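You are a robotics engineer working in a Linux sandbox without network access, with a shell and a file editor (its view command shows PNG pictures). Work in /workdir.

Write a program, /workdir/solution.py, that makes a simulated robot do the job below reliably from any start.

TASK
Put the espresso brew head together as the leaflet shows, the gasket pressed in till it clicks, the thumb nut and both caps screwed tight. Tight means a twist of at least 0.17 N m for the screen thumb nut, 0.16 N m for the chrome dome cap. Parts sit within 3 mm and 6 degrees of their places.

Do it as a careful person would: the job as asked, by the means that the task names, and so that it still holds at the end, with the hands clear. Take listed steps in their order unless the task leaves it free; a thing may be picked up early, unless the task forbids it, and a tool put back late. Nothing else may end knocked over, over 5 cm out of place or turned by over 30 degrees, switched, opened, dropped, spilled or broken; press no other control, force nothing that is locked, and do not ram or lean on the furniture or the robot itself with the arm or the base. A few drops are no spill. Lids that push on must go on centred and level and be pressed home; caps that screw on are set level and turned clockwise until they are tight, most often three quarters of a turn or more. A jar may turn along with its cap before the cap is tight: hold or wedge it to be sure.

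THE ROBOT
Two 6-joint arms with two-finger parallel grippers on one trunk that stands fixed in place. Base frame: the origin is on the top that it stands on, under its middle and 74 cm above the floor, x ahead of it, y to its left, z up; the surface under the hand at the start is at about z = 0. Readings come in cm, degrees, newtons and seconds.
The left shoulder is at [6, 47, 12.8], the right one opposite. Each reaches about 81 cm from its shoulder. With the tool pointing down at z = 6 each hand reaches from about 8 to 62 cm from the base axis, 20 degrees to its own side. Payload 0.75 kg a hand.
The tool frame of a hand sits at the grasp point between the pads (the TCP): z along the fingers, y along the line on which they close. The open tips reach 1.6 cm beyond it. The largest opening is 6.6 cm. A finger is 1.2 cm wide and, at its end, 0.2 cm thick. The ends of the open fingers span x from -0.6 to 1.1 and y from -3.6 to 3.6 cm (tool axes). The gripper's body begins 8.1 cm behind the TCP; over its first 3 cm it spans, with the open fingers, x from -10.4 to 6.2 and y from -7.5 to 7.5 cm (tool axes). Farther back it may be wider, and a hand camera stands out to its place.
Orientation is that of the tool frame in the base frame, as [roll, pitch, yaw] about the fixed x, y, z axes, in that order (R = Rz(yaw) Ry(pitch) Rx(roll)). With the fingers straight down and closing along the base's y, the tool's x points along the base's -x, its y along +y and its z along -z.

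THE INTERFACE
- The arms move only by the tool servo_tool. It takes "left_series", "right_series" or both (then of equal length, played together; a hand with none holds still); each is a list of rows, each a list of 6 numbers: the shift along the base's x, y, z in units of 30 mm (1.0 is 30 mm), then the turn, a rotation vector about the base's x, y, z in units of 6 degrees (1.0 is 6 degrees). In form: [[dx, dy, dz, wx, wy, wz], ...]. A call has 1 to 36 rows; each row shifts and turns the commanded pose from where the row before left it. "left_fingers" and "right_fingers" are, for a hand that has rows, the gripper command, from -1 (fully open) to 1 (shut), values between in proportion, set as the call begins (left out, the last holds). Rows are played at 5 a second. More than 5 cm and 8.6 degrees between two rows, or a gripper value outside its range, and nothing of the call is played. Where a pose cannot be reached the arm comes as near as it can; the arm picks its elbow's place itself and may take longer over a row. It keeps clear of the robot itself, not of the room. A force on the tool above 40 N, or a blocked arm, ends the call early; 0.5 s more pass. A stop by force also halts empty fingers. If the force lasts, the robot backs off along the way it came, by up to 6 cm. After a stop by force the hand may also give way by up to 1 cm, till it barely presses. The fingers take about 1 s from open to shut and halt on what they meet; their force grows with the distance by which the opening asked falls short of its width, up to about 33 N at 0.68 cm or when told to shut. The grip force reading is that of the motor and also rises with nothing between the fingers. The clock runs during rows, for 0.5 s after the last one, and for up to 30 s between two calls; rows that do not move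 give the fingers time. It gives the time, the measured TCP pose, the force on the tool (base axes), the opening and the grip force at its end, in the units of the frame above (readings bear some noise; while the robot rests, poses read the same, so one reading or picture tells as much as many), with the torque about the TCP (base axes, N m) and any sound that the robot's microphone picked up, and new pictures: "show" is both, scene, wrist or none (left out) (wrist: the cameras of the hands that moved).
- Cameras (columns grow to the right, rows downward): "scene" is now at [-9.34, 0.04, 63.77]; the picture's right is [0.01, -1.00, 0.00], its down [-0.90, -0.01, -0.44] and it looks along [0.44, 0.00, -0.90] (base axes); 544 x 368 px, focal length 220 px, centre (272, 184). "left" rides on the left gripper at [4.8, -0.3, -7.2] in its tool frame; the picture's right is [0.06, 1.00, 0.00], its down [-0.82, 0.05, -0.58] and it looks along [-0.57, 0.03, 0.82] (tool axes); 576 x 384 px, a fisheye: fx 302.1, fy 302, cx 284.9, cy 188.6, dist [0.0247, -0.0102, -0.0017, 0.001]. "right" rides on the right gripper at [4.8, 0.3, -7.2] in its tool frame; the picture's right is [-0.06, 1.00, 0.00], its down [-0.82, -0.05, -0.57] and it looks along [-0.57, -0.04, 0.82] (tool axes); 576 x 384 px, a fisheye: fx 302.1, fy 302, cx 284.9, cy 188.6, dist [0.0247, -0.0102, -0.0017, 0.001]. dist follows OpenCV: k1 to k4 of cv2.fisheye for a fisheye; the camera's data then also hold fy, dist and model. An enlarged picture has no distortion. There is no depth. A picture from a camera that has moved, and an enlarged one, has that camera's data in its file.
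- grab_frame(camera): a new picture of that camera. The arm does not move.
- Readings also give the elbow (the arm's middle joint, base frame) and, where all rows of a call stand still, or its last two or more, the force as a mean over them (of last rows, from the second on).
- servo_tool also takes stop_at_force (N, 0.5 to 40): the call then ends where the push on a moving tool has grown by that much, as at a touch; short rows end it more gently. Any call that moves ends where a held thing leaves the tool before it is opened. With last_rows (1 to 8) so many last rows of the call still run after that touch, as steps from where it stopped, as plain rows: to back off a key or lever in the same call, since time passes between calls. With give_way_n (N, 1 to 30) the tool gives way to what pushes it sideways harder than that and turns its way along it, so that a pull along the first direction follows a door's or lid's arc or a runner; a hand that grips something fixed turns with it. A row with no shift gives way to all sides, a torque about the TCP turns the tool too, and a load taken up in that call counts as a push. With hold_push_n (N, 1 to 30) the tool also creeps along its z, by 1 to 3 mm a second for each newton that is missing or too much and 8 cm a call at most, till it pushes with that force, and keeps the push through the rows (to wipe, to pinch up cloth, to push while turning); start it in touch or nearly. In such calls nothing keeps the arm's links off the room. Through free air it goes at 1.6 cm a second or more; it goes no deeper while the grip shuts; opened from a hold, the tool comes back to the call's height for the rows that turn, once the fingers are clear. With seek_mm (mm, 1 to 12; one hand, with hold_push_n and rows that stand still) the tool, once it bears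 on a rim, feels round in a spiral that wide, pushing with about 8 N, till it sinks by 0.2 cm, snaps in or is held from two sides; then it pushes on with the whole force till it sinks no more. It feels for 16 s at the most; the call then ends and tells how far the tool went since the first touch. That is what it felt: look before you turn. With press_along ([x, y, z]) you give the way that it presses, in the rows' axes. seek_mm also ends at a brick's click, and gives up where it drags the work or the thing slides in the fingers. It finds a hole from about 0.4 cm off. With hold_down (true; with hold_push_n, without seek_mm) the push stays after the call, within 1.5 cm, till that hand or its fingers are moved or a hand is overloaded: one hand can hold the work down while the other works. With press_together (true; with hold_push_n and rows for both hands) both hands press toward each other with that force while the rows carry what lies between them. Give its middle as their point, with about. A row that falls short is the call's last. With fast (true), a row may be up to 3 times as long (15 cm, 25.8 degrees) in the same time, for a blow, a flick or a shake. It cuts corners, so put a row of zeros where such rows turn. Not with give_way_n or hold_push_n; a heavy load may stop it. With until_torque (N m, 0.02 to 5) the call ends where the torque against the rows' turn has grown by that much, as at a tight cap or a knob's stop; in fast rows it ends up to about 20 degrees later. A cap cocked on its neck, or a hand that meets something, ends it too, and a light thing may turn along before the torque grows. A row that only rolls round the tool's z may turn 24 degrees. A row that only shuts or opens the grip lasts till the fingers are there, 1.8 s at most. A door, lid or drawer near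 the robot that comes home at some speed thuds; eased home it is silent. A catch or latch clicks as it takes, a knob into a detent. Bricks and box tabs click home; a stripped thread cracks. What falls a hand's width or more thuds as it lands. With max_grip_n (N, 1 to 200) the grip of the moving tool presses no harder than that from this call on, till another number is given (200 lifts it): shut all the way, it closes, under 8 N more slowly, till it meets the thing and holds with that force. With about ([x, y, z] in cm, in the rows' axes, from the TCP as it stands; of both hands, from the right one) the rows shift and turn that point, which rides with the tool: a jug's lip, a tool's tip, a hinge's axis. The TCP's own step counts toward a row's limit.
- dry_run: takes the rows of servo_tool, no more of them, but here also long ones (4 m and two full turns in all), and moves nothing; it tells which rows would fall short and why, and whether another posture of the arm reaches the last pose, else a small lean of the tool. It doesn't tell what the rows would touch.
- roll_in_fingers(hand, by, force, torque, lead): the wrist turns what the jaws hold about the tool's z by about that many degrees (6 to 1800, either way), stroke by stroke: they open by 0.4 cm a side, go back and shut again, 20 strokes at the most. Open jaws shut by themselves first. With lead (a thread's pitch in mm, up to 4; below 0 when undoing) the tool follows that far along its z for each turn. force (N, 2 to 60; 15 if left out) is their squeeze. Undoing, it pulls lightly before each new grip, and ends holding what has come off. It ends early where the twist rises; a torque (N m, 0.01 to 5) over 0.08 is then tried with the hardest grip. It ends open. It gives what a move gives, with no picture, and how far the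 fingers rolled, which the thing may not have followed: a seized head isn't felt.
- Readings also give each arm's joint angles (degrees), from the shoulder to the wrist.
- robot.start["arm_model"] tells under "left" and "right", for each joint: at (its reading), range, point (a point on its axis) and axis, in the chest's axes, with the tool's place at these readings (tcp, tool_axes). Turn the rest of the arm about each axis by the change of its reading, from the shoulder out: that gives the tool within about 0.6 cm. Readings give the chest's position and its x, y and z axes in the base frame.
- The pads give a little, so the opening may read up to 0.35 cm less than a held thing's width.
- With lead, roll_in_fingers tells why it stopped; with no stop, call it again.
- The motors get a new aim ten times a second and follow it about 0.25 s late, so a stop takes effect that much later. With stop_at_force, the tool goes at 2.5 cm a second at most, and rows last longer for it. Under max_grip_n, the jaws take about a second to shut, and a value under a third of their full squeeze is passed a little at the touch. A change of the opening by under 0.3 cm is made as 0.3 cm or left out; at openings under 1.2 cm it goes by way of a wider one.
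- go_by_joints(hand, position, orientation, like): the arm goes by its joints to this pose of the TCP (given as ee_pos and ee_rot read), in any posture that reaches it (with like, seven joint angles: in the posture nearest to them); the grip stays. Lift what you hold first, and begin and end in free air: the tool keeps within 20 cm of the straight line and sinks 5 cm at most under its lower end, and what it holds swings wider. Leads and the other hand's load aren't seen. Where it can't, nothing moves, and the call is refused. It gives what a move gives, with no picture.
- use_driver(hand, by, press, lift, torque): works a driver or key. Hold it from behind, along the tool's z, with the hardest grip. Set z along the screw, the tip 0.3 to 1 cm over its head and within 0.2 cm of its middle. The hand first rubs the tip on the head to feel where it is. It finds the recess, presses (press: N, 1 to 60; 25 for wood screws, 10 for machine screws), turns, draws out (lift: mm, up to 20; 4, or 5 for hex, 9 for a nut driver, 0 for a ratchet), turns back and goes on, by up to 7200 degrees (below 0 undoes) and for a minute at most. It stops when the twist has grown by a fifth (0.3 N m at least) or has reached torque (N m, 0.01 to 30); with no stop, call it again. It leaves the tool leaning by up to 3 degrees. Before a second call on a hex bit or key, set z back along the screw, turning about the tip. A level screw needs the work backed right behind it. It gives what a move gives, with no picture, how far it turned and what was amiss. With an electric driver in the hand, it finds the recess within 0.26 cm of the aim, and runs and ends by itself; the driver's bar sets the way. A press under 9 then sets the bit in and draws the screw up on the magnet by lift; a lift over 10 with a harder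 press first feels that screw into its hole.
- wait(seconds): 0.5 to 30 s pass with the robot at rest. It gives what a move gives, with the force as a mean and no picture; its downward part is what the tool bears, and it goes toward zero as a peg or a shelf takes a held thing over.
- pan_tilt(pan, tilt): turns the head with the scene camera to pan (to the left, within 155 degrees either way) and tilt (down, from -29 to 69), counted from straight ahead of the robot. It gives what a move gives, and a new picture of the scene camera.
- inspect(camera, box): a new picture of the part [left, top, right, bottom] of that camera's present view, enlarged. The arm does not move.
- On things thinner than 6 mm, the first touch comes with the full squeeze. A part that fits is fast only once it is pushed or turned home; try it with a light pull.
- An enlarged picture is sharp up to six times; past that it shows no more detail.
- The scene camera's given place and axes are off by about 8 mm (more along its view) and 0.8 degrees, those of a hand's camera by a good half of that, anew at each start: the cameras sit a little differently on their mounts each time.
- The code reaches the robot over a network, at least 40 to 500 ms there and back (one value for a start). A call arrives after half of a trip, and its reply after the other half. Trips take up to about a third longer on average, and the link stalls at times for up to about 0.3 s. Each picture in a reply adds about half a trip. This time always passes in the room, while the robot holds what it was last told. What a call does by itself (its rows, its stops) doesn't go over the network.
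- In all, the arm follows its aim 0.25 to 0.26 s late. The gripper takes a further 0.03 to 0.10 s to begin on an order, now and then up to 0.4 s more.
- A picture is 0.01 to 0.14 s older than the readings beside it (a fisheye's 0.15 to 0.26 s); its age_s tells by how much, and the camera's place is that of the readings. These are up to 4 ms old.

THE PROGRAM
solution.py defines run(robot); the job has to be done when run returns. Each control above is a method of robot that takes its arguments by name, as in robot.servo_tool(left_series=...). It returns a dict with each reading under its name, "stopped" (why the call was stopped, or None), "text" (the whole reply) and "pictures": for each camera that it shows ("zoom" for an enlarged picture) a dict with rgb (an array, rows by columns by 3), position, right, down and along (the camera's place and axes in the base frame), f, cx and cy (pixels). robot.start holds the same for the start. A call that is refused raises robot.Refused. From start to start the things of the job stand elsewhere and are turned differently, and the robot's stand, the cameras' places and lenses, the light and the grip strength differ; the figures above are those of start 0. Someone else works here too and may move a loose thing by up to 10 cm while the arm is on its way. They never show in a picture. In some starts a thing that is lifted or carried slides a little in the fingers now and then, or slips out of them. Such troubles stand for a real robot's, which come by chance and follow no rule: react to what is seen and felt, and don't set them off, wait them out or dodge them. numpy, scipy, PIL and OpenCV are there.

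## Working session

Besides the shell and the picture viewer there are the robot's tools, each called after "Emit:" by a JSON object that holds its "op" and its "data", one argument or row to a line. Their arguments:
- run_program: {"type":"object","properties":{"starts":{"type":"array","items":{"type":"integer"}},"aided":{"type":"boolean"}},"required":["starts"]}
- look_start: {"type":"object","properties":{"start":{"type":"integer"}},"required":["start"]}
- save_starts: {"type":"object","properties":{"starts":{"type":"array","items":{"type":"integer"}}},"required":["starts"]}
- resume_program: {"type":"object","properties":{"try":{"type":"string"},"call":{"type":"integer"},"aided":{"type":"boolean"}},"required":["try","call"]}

Start 0 reads:
time_s: 0.0
left_ee_pos: [36.92, 19.48, 22.51]
left_ee_rot: [179.4, -0.6, 179.7]
left_contact_force: [-1.4, 0.3, -1.6]
left_torque: [-0.02, -0.01, 0.03]
left_finger_gap: 6.6
left_gripper_force: 0.1
left_joint angles: [41.7, 11.3, 0.0, 76.1, 0.0, 93.5, 41.4]
left_elbow: [14.69, 39.19, 41.1]
right_ee_pos: [27.97, -7.2, 25.11]
right_ee_rot: [-179.2, -0.5, -179.8]
right_contact_force: [0.4, -0.1, 0.7]
right_torque: [0.05, 0.0, -0.01]
right_finger_gap: 6.6
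right_gripper_force: 0.1
right_joint angles: [61.1, 21.6, 0.0, 55.8, 0.1, 103.6, 60.9]
right_elbow: [13.99, -32.5, 38.49]
chest position: [-0.01, -0.0, 12.81]
chest axes: [[1.0, -0.0004, 0.0], [0.0004, 1.0, 0.0], [0.0, 0.0, 1.0]]
head pan, tilt: [0.4, 63.9]
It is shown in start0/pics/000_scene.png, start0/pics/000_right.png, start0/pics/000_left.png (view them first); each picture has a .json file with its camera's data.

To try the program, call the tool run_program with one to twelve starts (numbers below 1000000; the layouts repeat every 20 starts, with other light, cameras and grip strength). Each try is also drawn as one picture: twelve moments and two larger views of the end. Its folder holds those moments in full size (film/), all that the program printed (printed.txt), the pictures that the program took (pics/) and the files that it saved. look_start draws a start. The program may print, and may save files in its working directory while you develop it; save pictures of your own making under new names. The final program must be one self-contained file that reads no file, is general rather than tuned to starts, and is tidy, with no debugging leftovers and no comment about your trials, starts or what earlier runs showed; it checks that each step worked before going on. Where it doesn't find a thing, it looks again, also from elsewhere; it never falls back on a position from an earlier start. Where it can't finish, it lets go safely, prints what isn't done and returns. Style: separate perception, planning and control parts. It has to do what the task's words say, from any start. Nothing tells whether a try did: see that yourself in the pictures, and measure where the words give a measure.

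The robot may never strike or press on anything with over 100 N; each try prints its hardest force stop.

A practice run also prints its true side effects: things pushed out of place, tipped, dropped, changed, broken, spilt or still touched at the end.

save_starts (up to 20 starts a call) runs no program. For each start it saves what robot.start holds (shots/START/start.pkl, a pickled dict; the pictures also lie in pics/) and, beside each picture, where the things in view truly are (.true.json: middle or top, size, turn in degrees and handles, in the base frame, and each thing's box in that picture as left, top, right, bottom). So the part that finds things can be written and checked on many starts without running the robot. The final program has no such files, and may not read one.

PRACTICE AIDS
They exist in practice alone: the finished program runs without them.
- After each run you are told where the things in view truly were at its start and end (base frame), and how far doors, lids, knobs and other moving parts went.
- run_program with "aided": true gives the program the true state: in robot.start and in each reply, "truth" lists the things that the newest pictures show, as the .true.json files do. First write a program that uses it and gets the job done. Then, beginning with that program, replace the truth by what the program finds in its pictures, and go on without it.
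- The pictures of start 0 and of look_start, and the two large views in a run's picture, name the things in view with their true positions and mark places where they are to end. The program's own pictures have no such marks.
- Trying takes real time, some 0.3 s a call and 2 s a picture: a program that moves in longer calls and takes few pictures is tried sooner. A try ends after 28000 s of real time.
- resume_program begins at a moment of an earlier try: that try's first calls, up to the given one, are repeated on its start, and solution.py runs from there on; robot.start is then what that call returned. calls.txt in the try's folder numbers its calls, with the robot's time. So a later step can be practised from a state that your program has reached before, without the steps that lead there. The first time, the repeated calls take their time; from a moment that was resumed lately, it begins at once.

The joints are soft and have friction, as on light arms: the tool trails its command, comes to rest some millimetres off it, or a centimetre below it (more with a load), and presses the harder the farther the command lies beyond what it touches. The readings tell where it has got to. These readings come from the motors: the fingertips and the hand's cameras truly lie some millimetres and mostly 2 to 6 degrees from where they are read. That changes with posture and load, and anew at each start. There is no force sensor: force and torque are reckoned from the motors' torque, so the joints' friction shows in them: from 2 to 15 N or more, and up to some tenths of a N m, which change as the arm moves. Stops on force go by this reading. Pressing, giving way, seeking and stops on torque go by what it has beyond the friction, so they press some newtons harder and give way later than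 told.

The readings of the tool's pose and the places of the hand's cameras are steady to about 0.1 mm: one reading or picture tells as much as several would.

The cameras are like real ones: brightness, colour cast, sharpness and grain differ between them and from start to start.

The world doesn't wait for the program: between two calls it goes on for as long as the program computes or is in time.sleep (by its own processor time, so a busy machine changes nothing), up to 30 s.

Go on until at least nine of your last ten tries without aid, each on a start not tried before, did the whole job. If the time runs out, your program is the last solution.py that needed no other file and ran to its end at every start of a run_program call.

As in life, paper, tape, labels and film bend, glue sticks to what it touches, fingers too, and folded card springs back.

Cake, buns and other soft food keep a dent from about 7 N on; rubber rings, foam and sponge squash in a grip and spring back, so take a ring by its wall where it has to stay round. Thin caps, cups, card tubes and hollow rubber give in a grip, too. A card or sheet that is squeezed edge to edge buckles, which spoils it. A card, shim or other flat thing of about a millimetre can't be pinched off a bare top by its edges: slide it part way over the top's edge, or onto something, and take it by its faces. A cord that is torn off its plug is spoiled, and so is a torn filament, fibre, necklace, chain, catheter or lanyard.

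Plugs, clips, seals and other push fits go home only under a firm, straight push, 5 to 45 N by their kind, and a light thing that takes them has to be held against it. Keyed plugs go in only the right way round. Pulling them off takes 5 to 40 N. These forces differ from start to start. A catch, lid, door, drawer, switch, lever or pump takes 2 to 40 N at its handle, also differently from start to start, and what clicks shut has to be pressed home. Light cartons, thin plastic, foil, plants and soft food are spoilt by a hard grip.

```bash
cd /workdir; ls -laR . | head -50; for f in start0/pics/*.json; do echo $f; cat $f; echo; done; nproc; free -g; python3 -V; python3 -c "import cv2, numpy, scipy; print(cv2.__version__, numpy.__version__, scipy.__version__)"; pip list 2>/dev/null
```

```text
.:
total 16
drwxr-xr-x  4 agent agent 4096 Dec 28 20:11 .
drwxr-xr-x 22 root  root  4096 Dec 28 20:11 ..
drwxr-xr-x  2 agent agent 4096 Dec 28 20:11 pics
drwxr-xr-x  3 agent agent 4096 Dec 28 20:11 start0

./pics:
total 8
drwxr-xr-x 2 agent agent 4096 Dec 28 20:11 .
drwxr-xr-x 4 agent agent 4096 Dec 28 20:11 ..

./start0:
total 12
drwxr-xr-x 3 agent agent 4096 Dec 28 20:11 .
drwxr-xr-x 4 agent agent 4096 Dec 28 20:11 ..
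drwxr-xr-x 2 agent agent 4096 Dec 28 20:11 pics

./start0/pics:
total 956
drwxr-xr-x 2 agent agent   4096 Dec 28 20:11 .
drwxr-xr-x 3 agent agent   4096 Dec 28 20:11 ..
-rw-r--r-- 1 agent agent    271 Jan  1  1970 000_left.json
-rw-r--r-- 1 agent agent 344166 Jan  1  1970 000_left.png
-rw-r--r-- 1 agent agent    272 Jan  1  1970 000_right.json
-rw-r--r-- 1 agent agent 303138 Jan  1  1970 000_right.png
-rw-r--r-- 1 agent agent    191 Jan  1  1970 000_scene.json
-rw-r--r-- 1 agent agent 301411 Jan  1  1970 000_scene.png
start0/pics/000_left.json
{"position": [32.24, 19.13, 29.68], "right": [-0.0553, 0.9984, 0.0104], "down": [0.8238, 0.0397, 0.5654], "along": [0.5641, 0.0398, -0.8248], "f": 302.1, "cx": 284.9, "cy": 188.6, "fy": 302.0, "dist": [0.0247, -0.0102, -0.0017, 0.001], "model": "fisheye", "age_s": 0.207}
start0/pics/000_right.json
{"position": [23.25, -6.8, 32.32], "right": [0.0565, 0.9983, -0.0155], "down": [0.8231, -0.0377, 0.5667], "along": [0.5651, -0.0448, -0.8238], "f": 302.1, "cx": 284.9, "cy": 188.6, "fy": 302.0, "dist": [0.0247, -0.0102, -0.0017, 0.001], "model": "fisheye", "age_s": 0.206}
start0/pics/000_scene.json
{"position": [-9.34, 0.04, 63.77], "right": [0.0059, -1.0, 0.0], "down": [-0.8982, -0.0053, -0.4396], "along": [0.4396, 0.0026, -0.8982], "f": 220.5, "cx": 272.0, "cy": 184.0, "age_s": 0.023}
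2
               total        used        free      shared  buff/cache   available
Mem:               3           0           3           0           0           3
Swap:              0           0           0
Python 3.13.15
4.12.0 2.3.5 1.16.1
```

View /workdir/start0/pics/000_scene.png

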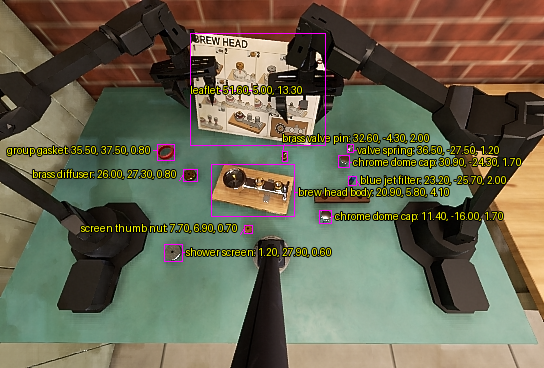

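View /workdir/start0/pics/000_right.png

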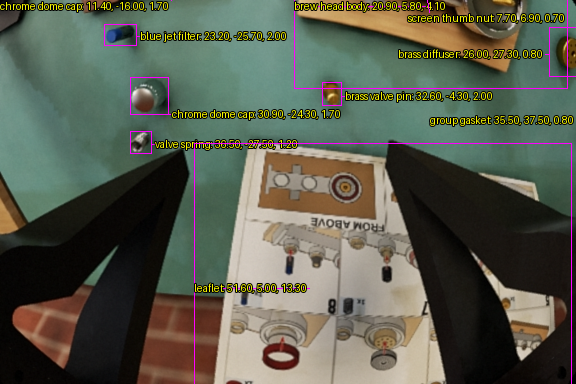

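View /workdir/start0/pics/000_left.png

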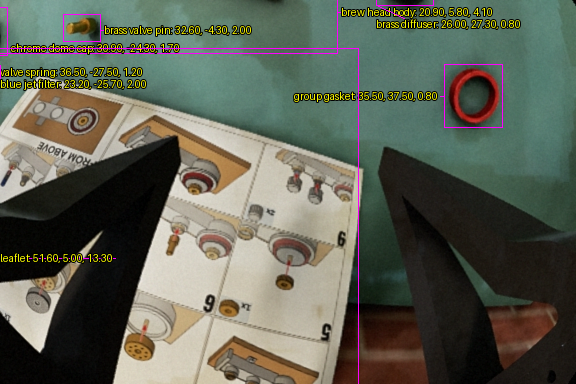

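Emit:
{"op": "save_starts", "data": {
  "starts": [0,1,2,3,4,5,6,7,8,9,10,11,12,13,14,15,16,17,18,19]
}}

```text
shots/0: start.pkl, pics/000_scene.true.json, pics/000_right.true.json, pics/000_left.true.json
shots/1: start.pkl, pics/000_scene.true.json, pics/000_right.true.json, pics/000_left.true.json
shots/2: start.pkl, pics/000_scene.true.json, pics/000_right.true.json, pics/000_left.true.json
shots/3: start.pkl, pics/000_scene.true.json, pics/000_right.true.json, pics/000_left.true.json
shots/4: start.pkl, pics/000_scene.true.json, pics/000_right.true.json, pics/000_left.true.json
shots/5: start.pkl, pics/000_scene.true.json, pics/000_right.true.json, pics/000_left.true.json
shots/6: start.pkl, pics/000_scene.true.json, pics/000_right.true.json, pics/000_left.true.json
shots/7: start.pkl, pics/000_scene.true.json, pics/000_right.true.json, pics/000_left.true.json
shots/8: start.pkl, pics/000_scene.true.json, pics/000_right.true.json, pics/000_left.true.json
shots/9: start.pkl, pics/000_scene.true.json, pics/000_right.true.json, pics/000_left.true.json
shots/10: start.pkl, pics/000_scene.true.json, pics/000_right.true.json, pics/000_left.true.json
shots/11: start.pkl, pics/000_scene.true.json, pics/000_right.true.json, pics/000_left.true.json
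shots/12: start.pkl, pics/000_scene.true.json, pics/000_right.true.json, pics/000_left.true.json
shots/13: start.pkl, pics/000_scene.true.json, pics/000_right.true.json, pics/000_left.true.json
shots/14: start.pkl, pics/000_scene.true.json, pics/000_right.true.json, pics/000_left.true.json
shots/15: start.pkl, pics/000_scene.true.json, pics/000_right.true.json, pics/000_left.true.json
shots/16: start.pkl, pics/000_scene.true.json, pics/000_right.true.json, pics/000_left.true.json
shots/17: start.pkl, pics/000_scene.true.json, pics/000_right.true.json, pics/000_left.true.json
shots/18: start.pkl, pics/000_scene.true.json, pics/000_right.true.json, pics/000_left.true.json
shots/19: start.pkl, pics/000_scene.true.json, pics/000_right.true.json, pics/000_left.true.json
```

Emit:
{"op": "look_start", "data": {
  "start": 1
}}

```text
time_s: 0.0
left_ee_pos: [34.22, 8.56, 25.72]
left_ee_rot: [179.2, -0.5, 179.7]
left_contact_force: [-0.2, 0.3, -0.6]
left_torque: [-0.02, -0.01, -0.01]
left_finger_gap: 6.6
left_gripper_force: 0.1
left_joint angles: [53.7, 28.4, 0.0, 43.4, 0.0, 109.1, 53.4]
left_elbow: [17.51, 31.3, 36.41]
right_ee_pos: [35.22, -22.38, 22.64]
right_ee_rot: [-179.5, -0.6, -179.8]
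right_contact_force: [-0.3, 0.1, -0.2]
right_torque: [-0.03, 0.01, 0.0]
right_finger_gap: 6.6
right_gripper_force: 0.0
right_joint angles: [40.1, 4.9, 0.0, 84.3, 0.0, 91.6, 39.8]
right_elbow: [12.52, -41.49, 42.18]
chest position: [-0.0, -0.0, 12.81]
chest axes: [[1.0, 0.0, 0.0], [0.0, 1.0, 0.0], [0.0, 0.0, 1.0]]
head pan, tilt: [-5.0, 61.3]
pictures: runs/002_start1/pics/000_scene.png, runs/002_start1/pics/000_right.png, runs/002_start1/pics/000_left.png
```

```bash
cd /workdir; cat shots/0/pics/000_scene.true.json; echo; ls shots/0/pics; python3 -c "
import pickle
s=pickle.load(open('shots/0/start.pkl','rb'))
for k,v in s.items():
    if k=='pictures':
        for c,p in v.items(): print(c,{a:(b if a!='rgb' else b.shape) for a,b in p.items()})
    else: print(k,':',v)
"
```

```text
{"time_s": 0.0, "things": [{"name": "brew head body", "centre": [20.9, 5.8, 4.1], "size": [24.0, 13.0, 8.1], "yaw": -103.0, "tilt": 0, "foot_top_z": [0.0, 8.1], "box": [211, 164, 294, 216]}, {"name": "brass diffuser", "centre": [26.0, 27.3, 0.8], "size": [4.0, 3.8, 1.6], "yaw": -55.0, "tilt": 0, "foot_top_z": [0.0, 1.6], "box": [183, 169, 197, 181]}, {"name": "shower screen", "centre": [1.2, 27.9, 0.6], "size": [4.4, 4.4, 1.2], "yaw": -77.0, "tilt": 0, "foot_top_z": [0.0, 1.2], "box": [164, 244, 182, 261]}, {"name": "brass valve pin", "centre": [32.6, -4.3, 2.0], "size": [1.8, 1.8, 4.0], "yaw": 72.0, "tilt": 0, "foot_top_z": [0.0, 4.0], "box": [282, 151, 287, 161]}, {"name": "valve spring", "centre": [36.5, -27.5, 1.2], "size": [1.8, 1.7, 2.4], "yaw": 90.0, "tilt": 0, "foot_top_z": [0.0, 2.4], "box": [347, 144, 353, 152]}, {"name": "blue jet filter", "centre": [23.2, -25.7, 2.0], "size": [1.4, 1.4, 4.0], "yaw": 155.0, "tilt": 0, "foot_top_z": [0.0, 4.0], "box": [348, 176, 356, 185]}, {"name":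 "group gasket", "centre": [35.5, 37.5, 0.8], "size": [5.6, 5.5, 1.5], "yaw": -24.0, "tilt": 0, "foot_top_z": [0.0, 1.5], "box": [157, 144, 174, 160]}, {"name": "screen thumb nut", "centre": [7.7, 6.9, 0.7], "size": [2.4, 2.3, 1.4], "yaw": 90.0, "tilt": 0, "foot_top_z": [0.0, 1.4], "box": [244, 225, 252, 233]}, {"name": "chrome dome cap", "centre": [30.9, -24.3, 1.7], "size": [3.2, 3.2, 3.3], "yaw": -39.0, "tilt": 0, "foot_top_z": [0.0, 3.3], "box": [338, 155, 349, 167]}, {"name": "chrome dome cap", "centre": [11.4, -16.0, 1.7], "size": [3.2, 3.2, 3.3], "yaw": 17.0, "tilt": 0, "foot_top_z": [0.0, 3.3], "box": [319, 210, 331, 223]}, {"name": "leaflet", "centre": [51.6, 5.0, 13.3], "size": [42.0, 19.3, 26.5], "yaw": -101.0, "tilt": 0, "foot_top_z": [0.0, 26.5], "box": [190, 33, 325, 145]}]}
000_left.json
000_left.png
000_left.true.json
000_right.json
000_right.png
000_right.true.json
000_scene.json
000_scene.png
000_scene.true.json
stopped : None
text : time_s: 0.0
left_ee_pos: [36.92, 19.48, 22.51]
left_ee_rot: [179.4, -0.6, 179.7]
left_contact_force: [-1.4, 0.3, -1.6]
left_torque: [-0.02, -0.01, 0.03]
left_finger_gap: 6.6
left_gripper_force: 0.1
left_joint angles: [41.7, 11.3, 0.0, 76.1, 0.0, 93.5, 41.4]
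left_elbow: [14.69, 39.19, 41.1]
right_ee_pos: [27.97, -7.2, 25.11]
right_ee_rot: [-179.2, -0.5, -179.8]
right_contact_force: [0.4, -0.1, 0.7]
right_torque: [0.05, 0.0, -0.01]
right_finger_gap: 6.6
right_gripper_force: 0.1
right_joint angles: [61.1, 21.6, 0.0, 55.8, 0.1, 103.6, 60.9]
right_elbow: [13.99, -32.5, 38.49]
chest position: [-0.01, -0.0, 12.81]
chest axes: [[1.0, -0.0004, 0.0], [0.0004, 1.0, 0.0], [0.0, 0.0, 1.0]]
head pan, tilt: [0.4, 63.9]
time_s : 0.0
left_ee_pos : [36.92, 19.48, 22.51]
left_ee_rot : [179.4, -0.6, 179.7]
left_contact_force : [-1.4, 0.3, -1.6]
left_torque : [-0.02, -0.01, 0.03]
left_finger_gap : 6.6
left_gripper_force : 0.1
left_joint angles : [41.7, 11.3, 0.0, 76.1, 0.0, 93.5, 41.4]
left_elbow : [14.69, 39.19, 41.1]
right_ee_pos : [27.97, -7.2, 25.11]
right_ee_rot : [-179.2, -0.5, -179.8]
right_contact_force : [0.4, -0.1, 0.7]
right_torque : [0.05, 0.0, -0.01]
right_finger_gap : 6.6
right_gripper_force : 0.1
right_joint angles : [61.1, 21.6, 0.0, 55.8, 0.1, 103.6, 60.9]
right_elbow : [13.99, -32.5, 38.49]
chest position : [-0.01, -0.0, 12.81]
chest axes : [[1.0, -0.0004, 0.0], [0.0004, 1.0, 0.0], [0.0, 0.0, 1.0]]
head pan, tilt : [0.4, 63.9]
scene {'position': array([-9.340e+00,  4.000e-02,  6.377e+01]), 'right': array([ 0.0059, -1.    ,  0.    ]), 'down': array([-0.8982, -0.0053, -0.4396]), 'along': array([ 0.4396,  0.0026, -0.8982]), 'f': 220.5, 'cx': 272.0, 'cy': 184.0, 'age_s': 0.023, 'rgb': (368, 544, 3)}
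right {'position': array([23.25, -6.8 , 32.32]), 'right': array([ 0.0565,  0.9983, -0.0155]), 'down': array([ 0.8231, -0.0377,  0.5667]), 'along': array([ 0.5651, -0.0448, -0.8238]), 'f': 302.1, 'cx': 284.9, 'cy': 188.6, 'fy': 302.0, 'dist': array([ 0.0247, -0.0102, -0.0017,  0.001 ]), 'model': 'fisheye', 'age_s': 0.206, 'rgb': (384, 576, 3)}
left {'position': array([32.24, 19.13, 29.68]), 'right': array([-0.0553,  0.9984,  0.0104]), 'down': array([0.8238, 0.0397, 0.5654]), 'along': array([ 0.5641,  0.0398, -0.8248]), 'f': 302.1, 'cx': 284.9, 'cy': 188.6, 'fy': 302.0, 'dist': array([ 0.0247, -0.0102, -0.0017,  0.001 ]), 'model': 'fisheye', 'age_s': 0.207, 'rgb': (384, 576, 3)}
arm_model : {'left': {'at': [41.7, 11.26, 0.0, 76.07, -0.02, 93.5, 41.41], 'range': [[-175.0, 175.0], [-104.0, 70.0], [0.0, 0.0], [2.0, 178.0], [-175.0, 175.0], [-105.0, 126.0], [-175.0, 175.0]], 'point': [[6.0, 47.0, -4.8], [6.0, 47.0, 0.0], [6.0, 47.0, 0.0], [14.73, 39.22, 28.26], [29.65, 25.93, 29.2], [37.11, 19.29, 29.67], [37.0, 19.39, 19.19]], 'axis': [[0.0, 0.0, -1.0], [0.6652, 0.7467, 0.0], [0.0, 0.0, 0.0], [0.6652, 0.7467, 0.0], [-0.7458, 0.6645, -0.0467], [0.6652, 0.7467, 0.0003], [0.0105, -0.0098, 0.9999]], 'slides': [False, False, False, False, False, False, False], 'tcp': [36.91, 19.48, 9.69], 'tool_axes': [[-0.9999, 0.0041, 0.0098], [0.0042, 0.9999, 0.0097], [-0.0097, 0.0098, -0.9999]]}, 'right': {'at': [61.11, 21.56, 0.0, 55.8, 0.07, 103.65, 60.88], 'range': [[-175.0, 175.0], [-104.0, 70.0], [0.0, 0.0], [2.0, 178.0], [-175.0, 175.0], [-105.0, 126.0], [-175.0, 175.0]], 'point': [[6.0, -47.0, -4.8], [6.0, -47.0, 0.0], [6.0, -47.0, 0.0], [14.0, -32.5, 25.72], [23.43, -15.41, 30.09], [28.14, -6.87, 32.28], [28.04, -7.02, 21.81]], 'axis': [[0.0, 0.0, 1.0], [-0.8755, 0.4831, 0.0], [0.0, 0.0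, 0.0], [-0.8755, 0.4831, 0.0], [0.4714, 0.8543, 0.2188], [-0.8757, 0.4829, 0.0013], [-0.0096, -0.0148, -0.9998]], 'slides': [False, False, False, False, False, False, False], 'tcp': [27.96, -7.17, 12.31], 'tool_axes': [[-1.0, -0.0034, 0.0089], [-0.0035, 0.9999, -0.0148], [-0.0088, -0.0148, -0.9999]]}}
```

View /workdir/runs/002_start1/pics/000_scene.png

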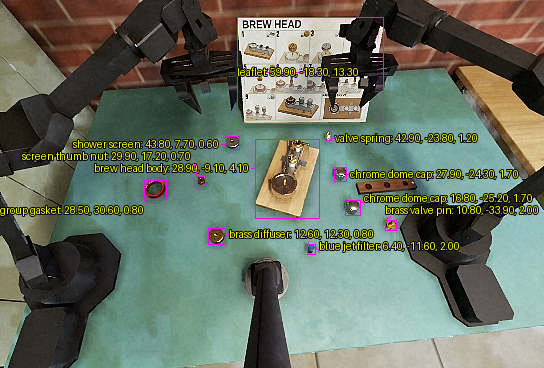

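```bash
cd /workdir; for i in $(seq 0 19); do python3 - <<EOF
import json
d=json.load(open('shots/$i/pics/000_scene.true.json'))
print($i, '; '.join(f"{t['name'].split()[-1][:5]} {t['centre']} y{t['yaw']:.0f} t{t['tilt']}" for t in d['things']))
EOF
done
cat > solution.py <<'EOF'
import numpy as np
def run(robot):
    s=robot.start
    lp=np.array(s['left_ee_pos']); rp=np.array(s['right_ee_pos'])
    n=12
    dl=(np.array([25,42,25])-lp)/3/n; dr=(np.array([25,-42,25])-rp)/3/n
    r=robot.servo_tool(left_series=[list(dl)+[0,0,0]]*n,right_series=[list(dr)+[0,0,0]]*n,show='scene')
    print(r['text'])
    r=robot.pan_tilt(pan=0,tilt=45)
    print(r['text'])
    T={t['name']:t for t in r['truth']} if isinstance(r['truth'],list) else None
    print(r['truth'])
    b=T['leaflet']['box'] if T and 'box' in T['leaflet'] else [190,90,330,220]
    r=robot.inspect(camera='scene',box=b)
    print(r['text'])
    w=(b[2]-b[0]);h=b[3]-b[1]
    for i in range(2):
        for j in range(2):
            r=robot.inspect(camera='scene',box=[int(b[0]+i*w*0.4),int(b[1]+j*h*0.4),int(b[0]+w*(0.6+0.4*i)),int(b[1]+h*(0.6+0.4*j))])
    r=robot.pan_tilt(pan=0,tilt=64)
    r=robot.inspect(camera='scene',box=[205,150,300,220])
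    r=robot.inspect(camera='scene',box=[290,140,380,230])
    r=robot.inspect(camera='scene',box=[140,130,230,200])
EOF
```

```text
0 body [20.9, 5.8, 4.1] y-103 t0; diffu [26.0, 27.3, 0.8] y-55 t0; scree [1.2, 27.9, 0.6] y-77 t0; pin [32.6, -4.3, 2.0] y72 t0; sprin [36.5, -27.5, 1.2] y90 t0; filte [23.2, -25.7, 2.0] y155 t0; gaske [35.5, 37.5, 0.8] y-24 t0; nut [7.7, 6.9, 0.7] y90 t0; cap [30.9, -24.3, 1.7] y-39 t0; cap [11.4, -16.0, 1.7] y17 t0; leafl [51.6, 5.0, 13.3] y-101 t0
1 body [28.9, -9.1, 4.1] y-23 t0; diffu [12.6, 12.3, 0.8] y28 t0; scree [43.8, 7.7, 0.6] y149 t0; pin [10.8, -33.9, 2.0] y17 t0; sprin [42.9, -23.8, 1.2] y167 t0; filte [6.4, -11.6, 2.0] y-175 t0; gaske [28.5, 30.6, 0.8] y39 t0; nut [29.9, 17.2, 0.7] y-101 t0; cap [16.8, -25.2, 1.7] y174 t0; cap [27.9, -24.3, 1.7] y-143 t0; leafl [59.9, -18.3, 13.3] y-95 t0
2 body [29.2, -5.3, 4.1] y-132 t0; diffu [9.8, 10.2, 0.8] y113 t0; scree [27.1, 21.5, 0.6] y-47 t0; pin [20.7, -41.0, 2.0] y-132 t0; sprin [13.1, -25.6, 1.2] y-179 t0; filte [13.4, -18.4, 2.0] y157 t0; gaske [34.4, 32.2, 0.8] y67 t0; nut [15.4, 21.2, 0.7] y10 t0; cap [30.0, -26.9, 1.7] y52 t0; cap [8.1, -31.3, 1.7] y15 t0; leafl [59.0, -5.9, 13.3] y-97 t0
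3 body [23.5, -1.2, 4.1] y24 t0; diffu [44.9, 22.2, 0.8] y-90 t0; scree [23.0, 29.9, 0.6] y-40 t0; pin [47.9, -28.8, 2.0] y-157 t0; sprin [41.2, -19.4, 1.2] y-130 t0; filte [47.6, -10.7, 2.0] y-165 t0; gaske [35.8, 28.6, 0.8] y-96 t0; nut [37.1, 17.3, 0.7] y180 t0; cap [30.1, -39.8, 1.7] y-47 t0; cap [19.7, -21.8, 1.7] y76 t0; leafl [63.3, -9.9, 13.3] y-91 t0
4 body [28.8, -11.0, 4.1] y-90 t0; diffu [38.2, 23.7, 0.8] y-8 t0; scree [22.6, 23.8, 0.6] y-63 t0; pin [48.0, -33.7, 2.0] y158 t0; sprin [41.9, -30.5, 1.2] y25 t0; filte [12.0, -26.2, 2.0] y121 t0; gaske [27.3, 11.8, 0.8] y114 t0; nut [10.8, -0.5, 0.7] y-118 t0; cap [40.7, -9.0, 1.7] y116 t0; cap [35.8, -40.5, 1.7] y-115 t0; leafl [58.9, -4.4, 13.3] y-103 t0
5 body [42.4, 0.9, 4.1] y-91 t0; diffu [38.2, 29.3, 0.8] y82 t0; scree [20.1, 35.2, 0.6] y-149 t0; pin [39.0, -36.6, 2.0] y63 t0; sprin [12.5, -35.9, 1.2] y-20 t0; filte [22.4, -16.1, 2.0] y-85 t0; gaske [23.8, 21.1, 0.8] y71 t0; nut [59.9, 15.8, 0.7] y-101 t0; cap [26.7, -10.2, 1.7] y116 t0; cap [44.1, -17.4, 1.7] y5 t0; leafl [66.4, -12.3, 13.3] y-75 t0
6 body [31.7, -7.0, 4.1] y-163 t0; diffu [15.1, 15.0, 0.8] y171 t0; scree [42.8, 29.3, 0.6] y96 t0; pin [17.8, -40.6, 2.0] y-107 t0; sprin [13.8, -25.6, 1.2] y176 t0; filte [23.2, -41.3, 2.0] y-85 t0; gaske [29.2, 9.6, 0.8] y-57 t0; nut [32.3, 21.7, 0.7] y98 t0; cap [37.8, -32.9, 1.7] y132 t0; cap [10.0, -2.4, 1.7] y-20 t0; leafl [58.7, -11.2, 13.3] y-87 t0
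7 body [33.6, -6.9, 4.1] y96 t0; diffu [15.1, 22.7, 0.8] y6 t0; scree [36.0, 42.9, 0.6] y163 t0; pin [15.1, -20.5, 2.0] y-22 t0; sprin [32.1, -23.3, 1.2] y-82 t0; filte [16.9, -9.3, 2.0] y-18 t0; gaske [33.7, 34.6, 0.8] y-45 t0; nut [28.8, 20.5, 0.7] y131 t0; cap [15.9, -32.4, 1.7] y-94 t0; cap [17.8, 3.4, 1.7] y-34 t0; leafl [60.5, 10.3, 13.3] y-90 t0
8 body [36.7, -13.2, 4.1] y86 t0; diffu [20.0, 9.8, 0.8] y34 t0; scree [41.8, 25.0, 0.6] y131 t0; pin [27.2, -40.7, 2.0] y-176 t0; sprin [19.1, -12.2, 1.2] y-105 t0; filte [27.7, -29.2, 2.0] y49 t0; gaske [35.0, 11.0, 0.8] y164 t0; nut [10.2, 10.7, 0.7] y29 t0; cap [21.7, -5.4, 1.7] y-129 t0; cap [28.9, -46.5, 1.7] y1 t0; leafl [57.6, -15.6, 13.3] y-85 t0
9 body [33.2, 1.8, 4.1] y2 t0; diffu [17.2, 21.2, 0.8] y-33 t0; scree [25.2, 25.4, 0.6] y-83 t0; pin [28.5, -9.4, 2.0] y37 t0; sprin [42.0, -10.3, 1.2] y39 t0; filte [40.9, -32.7, 2.0] y130 t0; gaske [13.6, 1.3, 0.8] y-156 t0; nut [39.7, 22.5, 0.7] y-98 t0; cap [30.1, -31.4, 1.7] y-54 t0; cap [45.9, -20.4, 1.7] y-36 t0; leafl [61.5, 5.6, 13.3] y-95 t0
10 body [22.6, 2.8, 4.1] y-103 t0; diffu [22.6, 26.2, 0.8] y-162 t0; scree [15.1, 24.4, 0.6] y-108 t0; pin [28.7, -34.2, 2.0] y132 t0; sprin [27.6, -24.9, 1.2] y-178 t0; filte [32.8, -15.2, 2.0] y18 t0; gaske [41.6, 39.8, 0.8] y-68 t0; nut [45.3, -2.4, 0.7] y58 t0; cap [42.7, -36.9, 1.7] y42 t0; cap [5.6, -21.8, 1.7] y85 t0; leafl [60.9, 9.5, 13.3] y-86 t0
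11 body [27.8, -0.7, 4.1] y-2 t0; diffu [5.8, 21.6, 0.8] y27 t0; scree [33.6, 32.6, 0.6] y30 t0; pin [3.8, -14.7, 2.0] y13 t0; sprin [33.5, -44.2, 1.2] y122 t0; filte [37.4, -13.9, 2.0] y141 t0; gaske [27.3, 12.7, 0.8] y-135 t0; nut [11.5, 4.5, 0.7] y24 t0; cap [13.4, -21.5, 1.7] y108 t0; cap [32.9, -29.3, 1.7] y-153 t0; leafl [57.5, -5.9, 13.3] y-93 t0
12 body [22.2, 2.1, 4.1] y47 t0; diffu [30.8, 22.1, 0.8] y86 t0; scree [34.0, 32.1, 0.6] y54 t0; pin [41.3, -7.7, 2.0] y-166 t0; sprin [11.7, -32.2, 1.2] y6 t0; filte [15.6, -15.0, 2.0] y109 t0; gaske [7.8, 25.6, 0.8] y-73 t0; nut [42.3, 3.1, 0.7] y24 t0; cap [32.8, -31.5, 1.7] y-135 t0; cap [38.3, -17.3, 1.7] y66 t0; leafl [58.2, -4.6, 13.3] y-81 t0
13 body [27.2, -17.6, 4.1] y-174 t0; diffu [22.0, 5.7, 0.8] y26 t0; scree [35.0, -5.1, 0.6] y19 t0; pin [27.1, -44.0, 2.0] y141 t0; sprin [1.1, -27.6, 1.2] y56 t0; filte [30.7, -29.9, 2.0] y-179 t0; gaske [25.7, 21.0, 0.8] y-123 t0; nut [6.2, 23.5, 0.7] y28 t0; cap [18.8, -0.6, 1.7] y-20 t0; cap [25.0, -34.2, 1.7] y-65 t0; leafl [54.3, -14.4, 13.3] y-95 t0
14 body [28.5, -1.5, 4.1] y-19 t0; diffu [20.3, 17.5, 0.8] y-2 t0; scree [26.5, 25.4, 0.6] y-129 t0; pin [27.9, -40.2, 2.0] y-171 t0; sprin [15.8, -21.3, 1.2] y52 t0; filte [32.3, -17.8, 2.0] y111 t0; gaske [35.7, 17.1, 0.8] y-110 t0; nut [31.0, 35.6, 0.7] y44 t0; cap [37.9, -32.0, 1.7] y7 t0; cap [9.3, -15.9, 1.7] y62 t0; leafl [58.8, -13.0, 13.3] y-84 t0
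15 body [21.9, -4.3, 4.1] y-125 t0; diffu [43.9, -0.3, 0.8] y-84 t0; scree [31.0, 31.5, 0.6] y75 t0; pin [30.8, -37.2, 2.0] y-66 t0; sprin [47.2, -9.8, 1.2] y58 t0; filte [37.2, -25.9, 2.0] y45 t0; gaske [44.3, 15.6, 0.8] y147 t0; nut [24.8, 21.5, 0.7] y96 t0; cap [48.0, -28.7, 1.7] y-147 t0; cap [38.4, -34.8, 1.7] y-9 t0; leafl [63.1, -2.5, 13.3] y-82 t0
16 body [32.4, -5.2, 4.1] y75 t0; diffu [19.1, 1.8, 0.8] y-168 t0; scree [25.4, 13.1, 0.6] y45 t0; pin [21.0, -35.1, 2.0] y129 t0; sprin [11.4, -23.1, 1.2] y157 t0; filte [42.6, -21.3, 2.0] y150 t0; gaske [25.6, 28.5, 0.8] y-144 t0; nut [14.7, 15.4, 0.7] y31 t0; cap [26.8, -29.6, 1.7] y168 t0; cap [32.6, -37.3, 1.7] y-24 t0; leafl [56.3, -8.5, 13.3] y-90 t0
17 body [25.6, 3.2, 4.1] y-29 t0; diffu [7.0, 17.6, 0.8] y-66 t0; scree [29.0, 20.6, 0.6] y105 t0; pin [26.4, -15.6, 2.0] y80 t0; sprin [31.8, -22.8, 1.2] y-41 t0; filte [19.1, -44.9, 2.0] y-31 t0; gaske [46.4, 32.9, 0.8] y-62 t0; nut [9.5, 27.4, 0.7] y6 t0; cap [43.1, -27.4, 1.7] y-158 t0; cap [36.2, -18.0, 1.7] y-14 t0; leafl [56.9, 2.2, 13.3] y-102 t0
18 body [36.2, 7.8, 4.1] y118 t0; diffu [9.8, 29.4, 0.8] y-13 t0; scree [17.9, 36.6, 0.6] y64 t0; pin [45.3, -19.6, 2.0] y152 t0; sprin [20.4, -34.3, 1.2] y-55 t0; filte [43.5, -14.8, 2.0] y-159 t0; gaske [20.5, 26.6, 0.8] y-109 t0; nut [41.0, 31.1, 0.7] y-8 t0; cap [37.6, -20.3, 1.7] y168 t0; cap [14.4, -17.4, 1.7] y-142 t0; leafl [67.6, 7.4, 13.3] y-90 t0
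19 body [28.3, 3.0, 4.1] y109 t0; diffu [31.4, 25.2, 0.8] y50 t0; scree [40.8, 36.8, 0.6] y-113 t0; pin [40.7, -22.8, 2.0] y-177 t0; sprin [10.5, -12.7, 1.2] y30 t0; filte [54.9, -10.2, 2.0] y174 t0; gaske [47.6, 15.1, 0.8] y-87 t0; nut [25.8, 35.8, 0.7] y152 t0; cap [47.4, -37.2, 1.7] y-95 t0; cap [40.5, -38.3, 1.7] y50 t0; leafl [70.7, 8.6, 13.3] y-93 t0
```

Emit:
{"op": "run_program", "data": {
  "starts": [0],
  "aided": true
}}

```text
start 0: the program crashed; ended at 5 s after 2 calls; force stops 0; side effects: none; picture: runs/003_start0/film.png
truly, at the start (base frame, cm): brew head body middle [20.9, 5.8, 4.1], turned -103.0 degrees; brass diffuser middle [26.0, 27.3, 0.8], turned -55.0 degrees; shower screen middle [1.2, 27.9, 0.6], turned -77.0 degrees; brass valve pin middle [32.6, -4.3, 2.0], turned 72.0 degrees; valve spring middle [36.5, -27.5, 1.2], turned 90.0 degrees; blue jet filter middle [23.2, -25.7, 2.0], turned 155.0 degrees; group gasket middle [35.5, 37.5, 0.8], turned -24.0 degrees; screen thumb nut middle [7.7, 6.9, 0.7], turned 90.0 degrees; chrome dome cap middle [30.9, -24.3, 1.7], turned -39.0 degrees; chrome dome cap middle [11.4, -16.0, 1.7], turned 17.0 degrees; leaflet middle [51.6, 5.0, 13.3], turned -101.0 degrees
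truly, at the end (base frame, cm): brew head body middle [20.9, 5.8, 4.1], turned -103.0 degrees; brass diffuser middle [26.0, 27.3, 0.8], turned -55.0 degrees; shower screen middle [1.2, 27.9, 0.6], turned -77.0 degrees; brass valve pin middle [32.6, -4.3, 2.0], turned 72.0 degrees; valve spring middle [36.5, -27.5, 1.2], turned 90.0 degrees; blue jet filter middle [23.2, -25.7, 2.0], turned 155.0 degrees; group gasket middle [35.5, 37.5, 0.8], turned -24.0 degrees; screen thumb nut middle [7.7, 6.9, 0.7], turned 90.0 degrees; chrome dome cap middle [30.9, -24.3, 1.7], turned -39.0 degrees; chrome dome cap middle [11.4, -16.0, 1.7], turned 17.0 degrees
0.4, 63.9]
time_s: 4.6
left_ee_pos: [25.19, 42.02, 25.36]
left_ee_rot: [179.9, -0.3, 179.7]
left_contact_force: [2.2, -0.6, 0.7]
left_torque: [0.01, -0.14, 0.02]
left_finger_gap: 6.6
left_gripper_force: 0.1
left_joint angles: [14.5, -30.0, 0.0, 113.2, 0.0, 97.2, 14.2]
left_elbow: [-3.51, 49.52, 41.78]
right_ee_pos: [25.04, -42.02, 25.53]
right_ee_rot: [-179.9, -0.5, -179.9]
right_contact_force: [2.0, 1.2, 1.0]
right_torque: [0.02, -0.03, -0.01]
right_finger_gap: 6.6
right_gripper_force: 0.1
right_joint angles: [14.6, -30.1, 0.0, 112.9, 0.0, 97.8, 14.4]
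right_elbow: [-3.61, -49.5, 41.81]
chest position: [-0.01, -0.0, 12.81]
chest axes: [[1.0, 0.0, 0.0], [0.0, 1.0, 0.0], [0.0, 0.0, 1.0]]
head pan, tilt: [0.0, 44.9]
[{'name': 'brew head body', 'centre': [20.9, 5.8, 4.1], 'size': [24.0, 13.0, 8.1], 'yaw': -103.0, 'tilt': 0, 'foot_top_z': [0.0, 8.1]}, {'name': 'brass diffuser', 'centre': [26.0, 27.3, 0.8], 'size': [4.0, 3.8, 1.6], 'yaw': -55.0, 'tilt': 0, 'foot_top_z': [0.0, 1.6]}, {'name': 'shower screen', 'centre': [1.2, 27.9, 0.6], 'size': [4.4, 4.4, 1.2], 'yaw': -77.0, 'tilt': 0, 'foot_top_z': [0.0, 1.2]}, {'name': 'brass valve pin', 'centre': [32.6, -4.3, 2.0], 'size': [1.8, 1.8, 4.0], 'yaw': 72.0, 'tilt': 0, 'foot_top_z': [0.0, 4.0]}, {'name': 'valve spring', 'centre': [36.5, -27.5, 1.2], 'size': [1.8, 1.7, 2.4], 'yaw': 90.0, 'tilt': 0, 'foot_top_z': [0.0, 2.4]}, {'name': 'blue jet filter', 'centre': [23.2, -25.7, 2.0], 'size': [1.4, 1.4, 4.0], 'yaw': 155.0, 'tilt': 0, 'foot_top_z': [0.0, 4.0]}, {'name': 'group gasket', 'centre': [35.5, 37.5, 0.8], 'size': [5.6, 5.5, 1.5], 'yaw': -24.0, 'tilt': 0, 'foot_top_z': [0.0, 1.5]}, {'name': 'screen thumb nut', 'centre': [7.7, 6.9, 0.7], 'size': [2.4, 2.3, 1.4], 'yaw': 90.0, 'tilt': 0, 'foot_top_z': [0.0, 1.4]}, {'name': 'chrome dome cap', 'centre': [30.9, -24.3, 1.7], 'size': [3.2, 3.2, 3.3], 'yaw': -39.0, 'tilt': 0, 'foot_top_z': [0.0, 3.3]}, {'name': 'chrome dome cap', 'centre': [11.4, -16.0, 1.7], 'size': [3.2, 3.2, 3.3], 'yaw': 17.0, 'tilt': 0, 'foot_top_z': [0.0, 3.3]}]
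Traceback (most recent call last):
  File "solution.py", line 13, in run
    b=T['leaflet']['box'] if T and 'box' in T['leaflet'] else [190,90,330,220]
                                            ~^^^^^^^^^^^
KeyError: 'leaflet'
```

```bash
cd /workdir; ls runs/003_start0 runs/003_start0/*; cat runs/003_start0/calls.txt
```

```text
runs/003_start0/calls.txt
runs/003_start0/film.png
runs/003_start0/printed.txt
runs/003_start0/solution.py

runs/003_start0:
calls.txt
film
film.png
pics
printed.txt
solution.py

runs/003_start0/film:
00_0s.png
01_0s.png
02_3s.png
03_3s.png
04_3s.png
05_3s.png
06_5s.png
07_5s.png
08_5s.png
09_5s.png
10_5s.png
11_5s.png

runs/003_start0/pics:
000_left.json
000_left.png
000_right.json
000_right.png
000_scene.json
000_scene.png
001_scene.json
001_scene.png
002_scene.json
002_scene.png
1 3.0 s servo_tool
2 4.6 s pan_tilt
```

View /workdir/runs/003_start0/film.png

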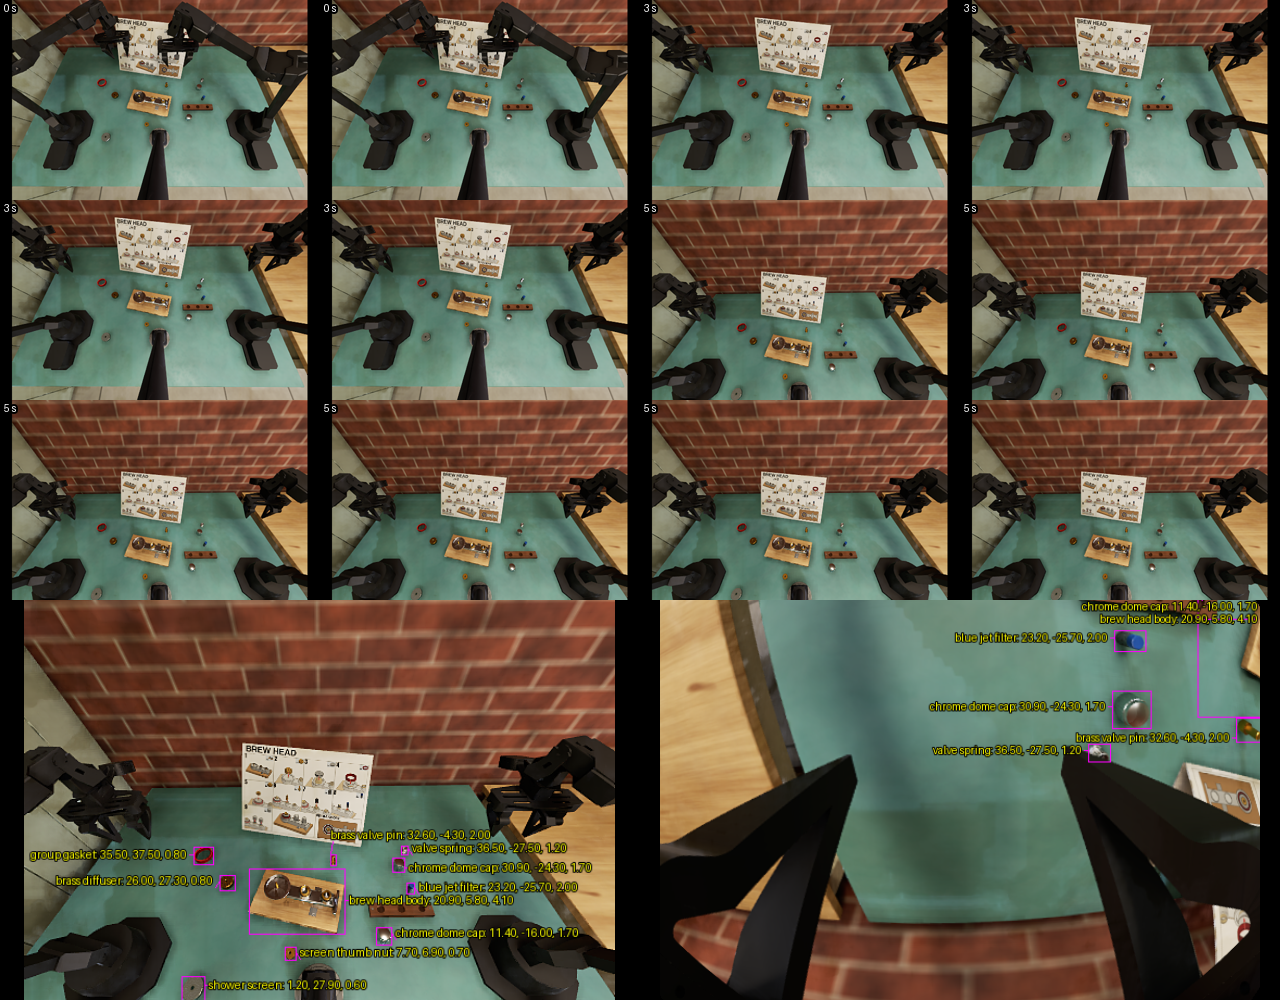

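```bash
cd /workdir; cat > solution.py <<'EOF'
import numpy as np
def run(robot):
    s=robot.start
    lp=np.array(s['left_ee_pos']); rp=np.array(s['right_ee_pos'])
    n=12
    dl=(np.array([25,42,25])-lp)/3/n; dr=(np.array([25,-42,25])-rp)/3/n
    r=robot.servo_tool(left_series=[list(dl)+[0,0,0]]*n,right_series=[list(dr)+[0,0,0]]*n)
    r=robot.pan_tilt(pan=0,tilt=45)
    b=[196,128,328,230]
    r=robot.inspect(camera='scene',box=b)
    print(r['text'])
    print({k:v for k,v in r['pictures']['zoom'].items() if k!='rgb'}, r['pictures']['zoom']['rgb'].shape)
    w=(b[2]-b[0]);h=b[3]-b[1]
    for i in range(2):
        for j in range(2):
            r=robot.inspect(camera='scene',box=[int(b[0]+i*w*0.4),int(b[1]+j*h*0.4),int(b[0]+w*(0.6+0.4*i)),int(b[1]+h*(0.6+0.4*j))])
            print({k:v for k,v in r['pictures']['zoom'].items() if k!='rgb'}, r['pictures']['zoom']['rgb'].shape)
    r=robot.pan_tilt(pan=0,tilt=64)
    r=robot.inspect(camera='scene',box=[205,150,300,220])
    r=robot.inspect(camera='scene',box=[290,140,380,230])
    r=robot.inspect(camera='scene',box=[140,130,230,200])
    r=robot.inspect(camera='scene',box=[160,210,260,275])
EOF
```

```text
(no output)
```

Emit:
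{"op": "run_program", "data": {
  "starts": [0]
}}

```text
start 0: the program ran to its end; ended at 9 s after 12 calls; force stops 0; side effects: none; picture: runs/004_start0/film.png
truly, at the start (base frame, cm): brew head body middle [20.9, 5.8, 4.1], turned -103.0 degrees; brass diffuser middle [26.0, 27.3, 0.8], turned -55.0 degrees; shower screen middle [1.2, 27.9, 0.6], turned -77.0 degrees; brass valve pin middle [32.6, -4.3, 2.0], turned 72.0 degrees; valve spring middle [36.5, -27.5, 1.2], turned 90.0 degrees; blue jet filter middle [23.2, -25.7, 2.0], turned 155.0 degrees; group gasket middle [35.5, 37.5, 0.8], turned -24.0 degrees; screen thumb nut middle [7.7, 6.9, 0.7], turned 90.0 degrees; chrome dome cap middle [30.9, -24.3, 1.7], turned -39.0 degrees; chrome dome cap middle [11.4, -16.0, 1.7], turned 17.0 degrees; leaflet middle [51.6, 5.0, 13.3], turned -101.0 degrees
truly, at the end (base frame, cm): brew head body middle [20.9, 5.8, 4.1], turned -103.0 degrees; brass diffuser middle [26.0, 27.3, 0.8], turned -55.0 degrees; shower screen middle [1.2, 27.9, 0.6], turned -77.0 degrees; brass valve pin middle [32.6, -4.3, 2.0], turned 72.0 degrees; valve spring middle [36.5, -27.5, 1.2], turned 90.0 degrees; blue jet filter middle [23.2, -25.7, 2.0], turned 155.0 degrees; group gasket middle [35.5, 37.5, 0.8], turned -24.0 degrees; screen thumb nut middle [7.7, 6.9, 0.7], turned 90.0 degrees; chrome dome cap middle [30.9, -24.3, 1.7], turned -39.0 degrees; chrome dome cap middle [11.4, -16.0, 1.7], turned 17.0 degrees
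3.61 times; it has an f, cx and cy of its own
{'position': array([-7.14,  0.  , 66.35]), 'right': array([ 3.e-04, -1.e+00,  0.e+00]), 'down': array([-7.078e-01, -2.000e-04, -7.064e-01]), 'along': array([ 7.064e-01,  2.000e-04, -7.078e-01]), 'f': 795.6, 'cx': 308.1, 'cy': 202.0, 'age_s': 0.051} (368, 544, 3)
{'position': array([-7.14,  0.  , 66.35]), 'right': array([ 3.e-04, -1.e+00,  0.e+00]), 'down': array([-7.078e-01, -2.000e-04, -7.064e-01]), 'along': array([ 7.064e-01,  2.000e-04, -7.078e-01]), 'f': 1330.3, 'cx': 492.2, 'cy': 337.8, 'age_s': 0.049} (368, 544, 3)
{'position': array([-7.14,  0.  , 66.35]), 'right': array([ 3.e-04, -1.e+00,  0.e+00]), 'down': array([-7.078e-01, -2.000e-04, -7.064e-01]), 'along': array([ 7.064e-01,  2.000e-04, -7.078e-01]), 'f': 1308.8, 'cx': 488.6, 'cy': 95.0, 'age_s': 0.05} (368, 544, 3)
{'position': array([-7.14,  0.  , 66.35]), 'right': array([ 3.e-04, -1.e+00,  0.e+00]), 'down': array([-7.078e-01, -2.000e-04, -7.064e-01]), 'along': array([ 7.064e-01,  2.000e-04, -7.078e-01]), 'f': 1330.3, 'cx': 175.5, 'cy': 337.8, 'age_s': 0.047} (368, 544, 3)
{'position': array([-7.14,  0.  , 66.35]), 'right': array([ 3.e-04, -1.e+00,  0.e+00]), 'down': array([-7.078e-01, -2.000e-04, -7.064e-01]), 'along': array([ 7.064e-01,  2.000e-04, -7.078e-01]), 'f': 1308.8, 'cx': 177.0, 'cy': 95.0, 'age_s': 0.042} (368, 544, 3)
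```

```bash
cd /workdir; ls runs/004_start0/pics; mkdir -p tmp; cat > mont.py <<'EOF'
import sys, cv2, numpy as np
# usage: mont.py out cols scale files...
out,cols,sc=sys.argv[1],int(sys.argv[2]),float(sys.argv[3])
ims=[]
for f in sys.argv[4:]:
    im=cv2.imread(f)
    im=cv2.resize(im,None,fx=sc,fy=sc,interpolation=cv2.INTER_CUBIC if sc>1 else cv2.INTER_AREA)
    cv2.putText(im,f.split('/')[-1][:-4],(3,12),cv2.FONT_HERSHEY_SIMPLEX,0.4,(0,255,255),1)
    ims.append(im)
h=max(i.shape[0] for i in ims); w=max(i.shape[1] for i in ims)
rows=(len(ims)+cols-1)//cols
M=np.zeros((rows*h,cols*w,3),np.uint8)
for k,im in enumerate(ims):
    M[k//cols*h:k//cols*h+im.shape[0],k%cols*w:k%cols*w+im.shape[1]]=im
cv2.imwrite(out,M)
EOF
cd runs/004_start0/pics; F=$(ls *zoom*.png); set -- $F; python3 /workdir/mont.py /workdir/tmp/a.png 2 1.5 $2 $4 $3 $5;  python3 /workdir/mont.py /workdir/tmp/b.png 2 1.5 $6 $7 $8 $9
```

```text
000_left.json
000_left.png
000_right.json
000_right.png
000_scene.json
000_scene.png
002_scene.json
002_scene.png
003_zoom.json
003_zoom.png
004_zoom.json
004_zoom.png
005_zoom.json
005_zoom.png
006_zoom.json
006_zoom.png
007_zoom.json
007_zoom.png
008_scene.json
008_scene.png
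009_zoom.json
009_zoom.png
010_zoom.json
010_zoom.png
011_zoom.json
011_zoom.png
012_zoom.json
012_zoom.png
```

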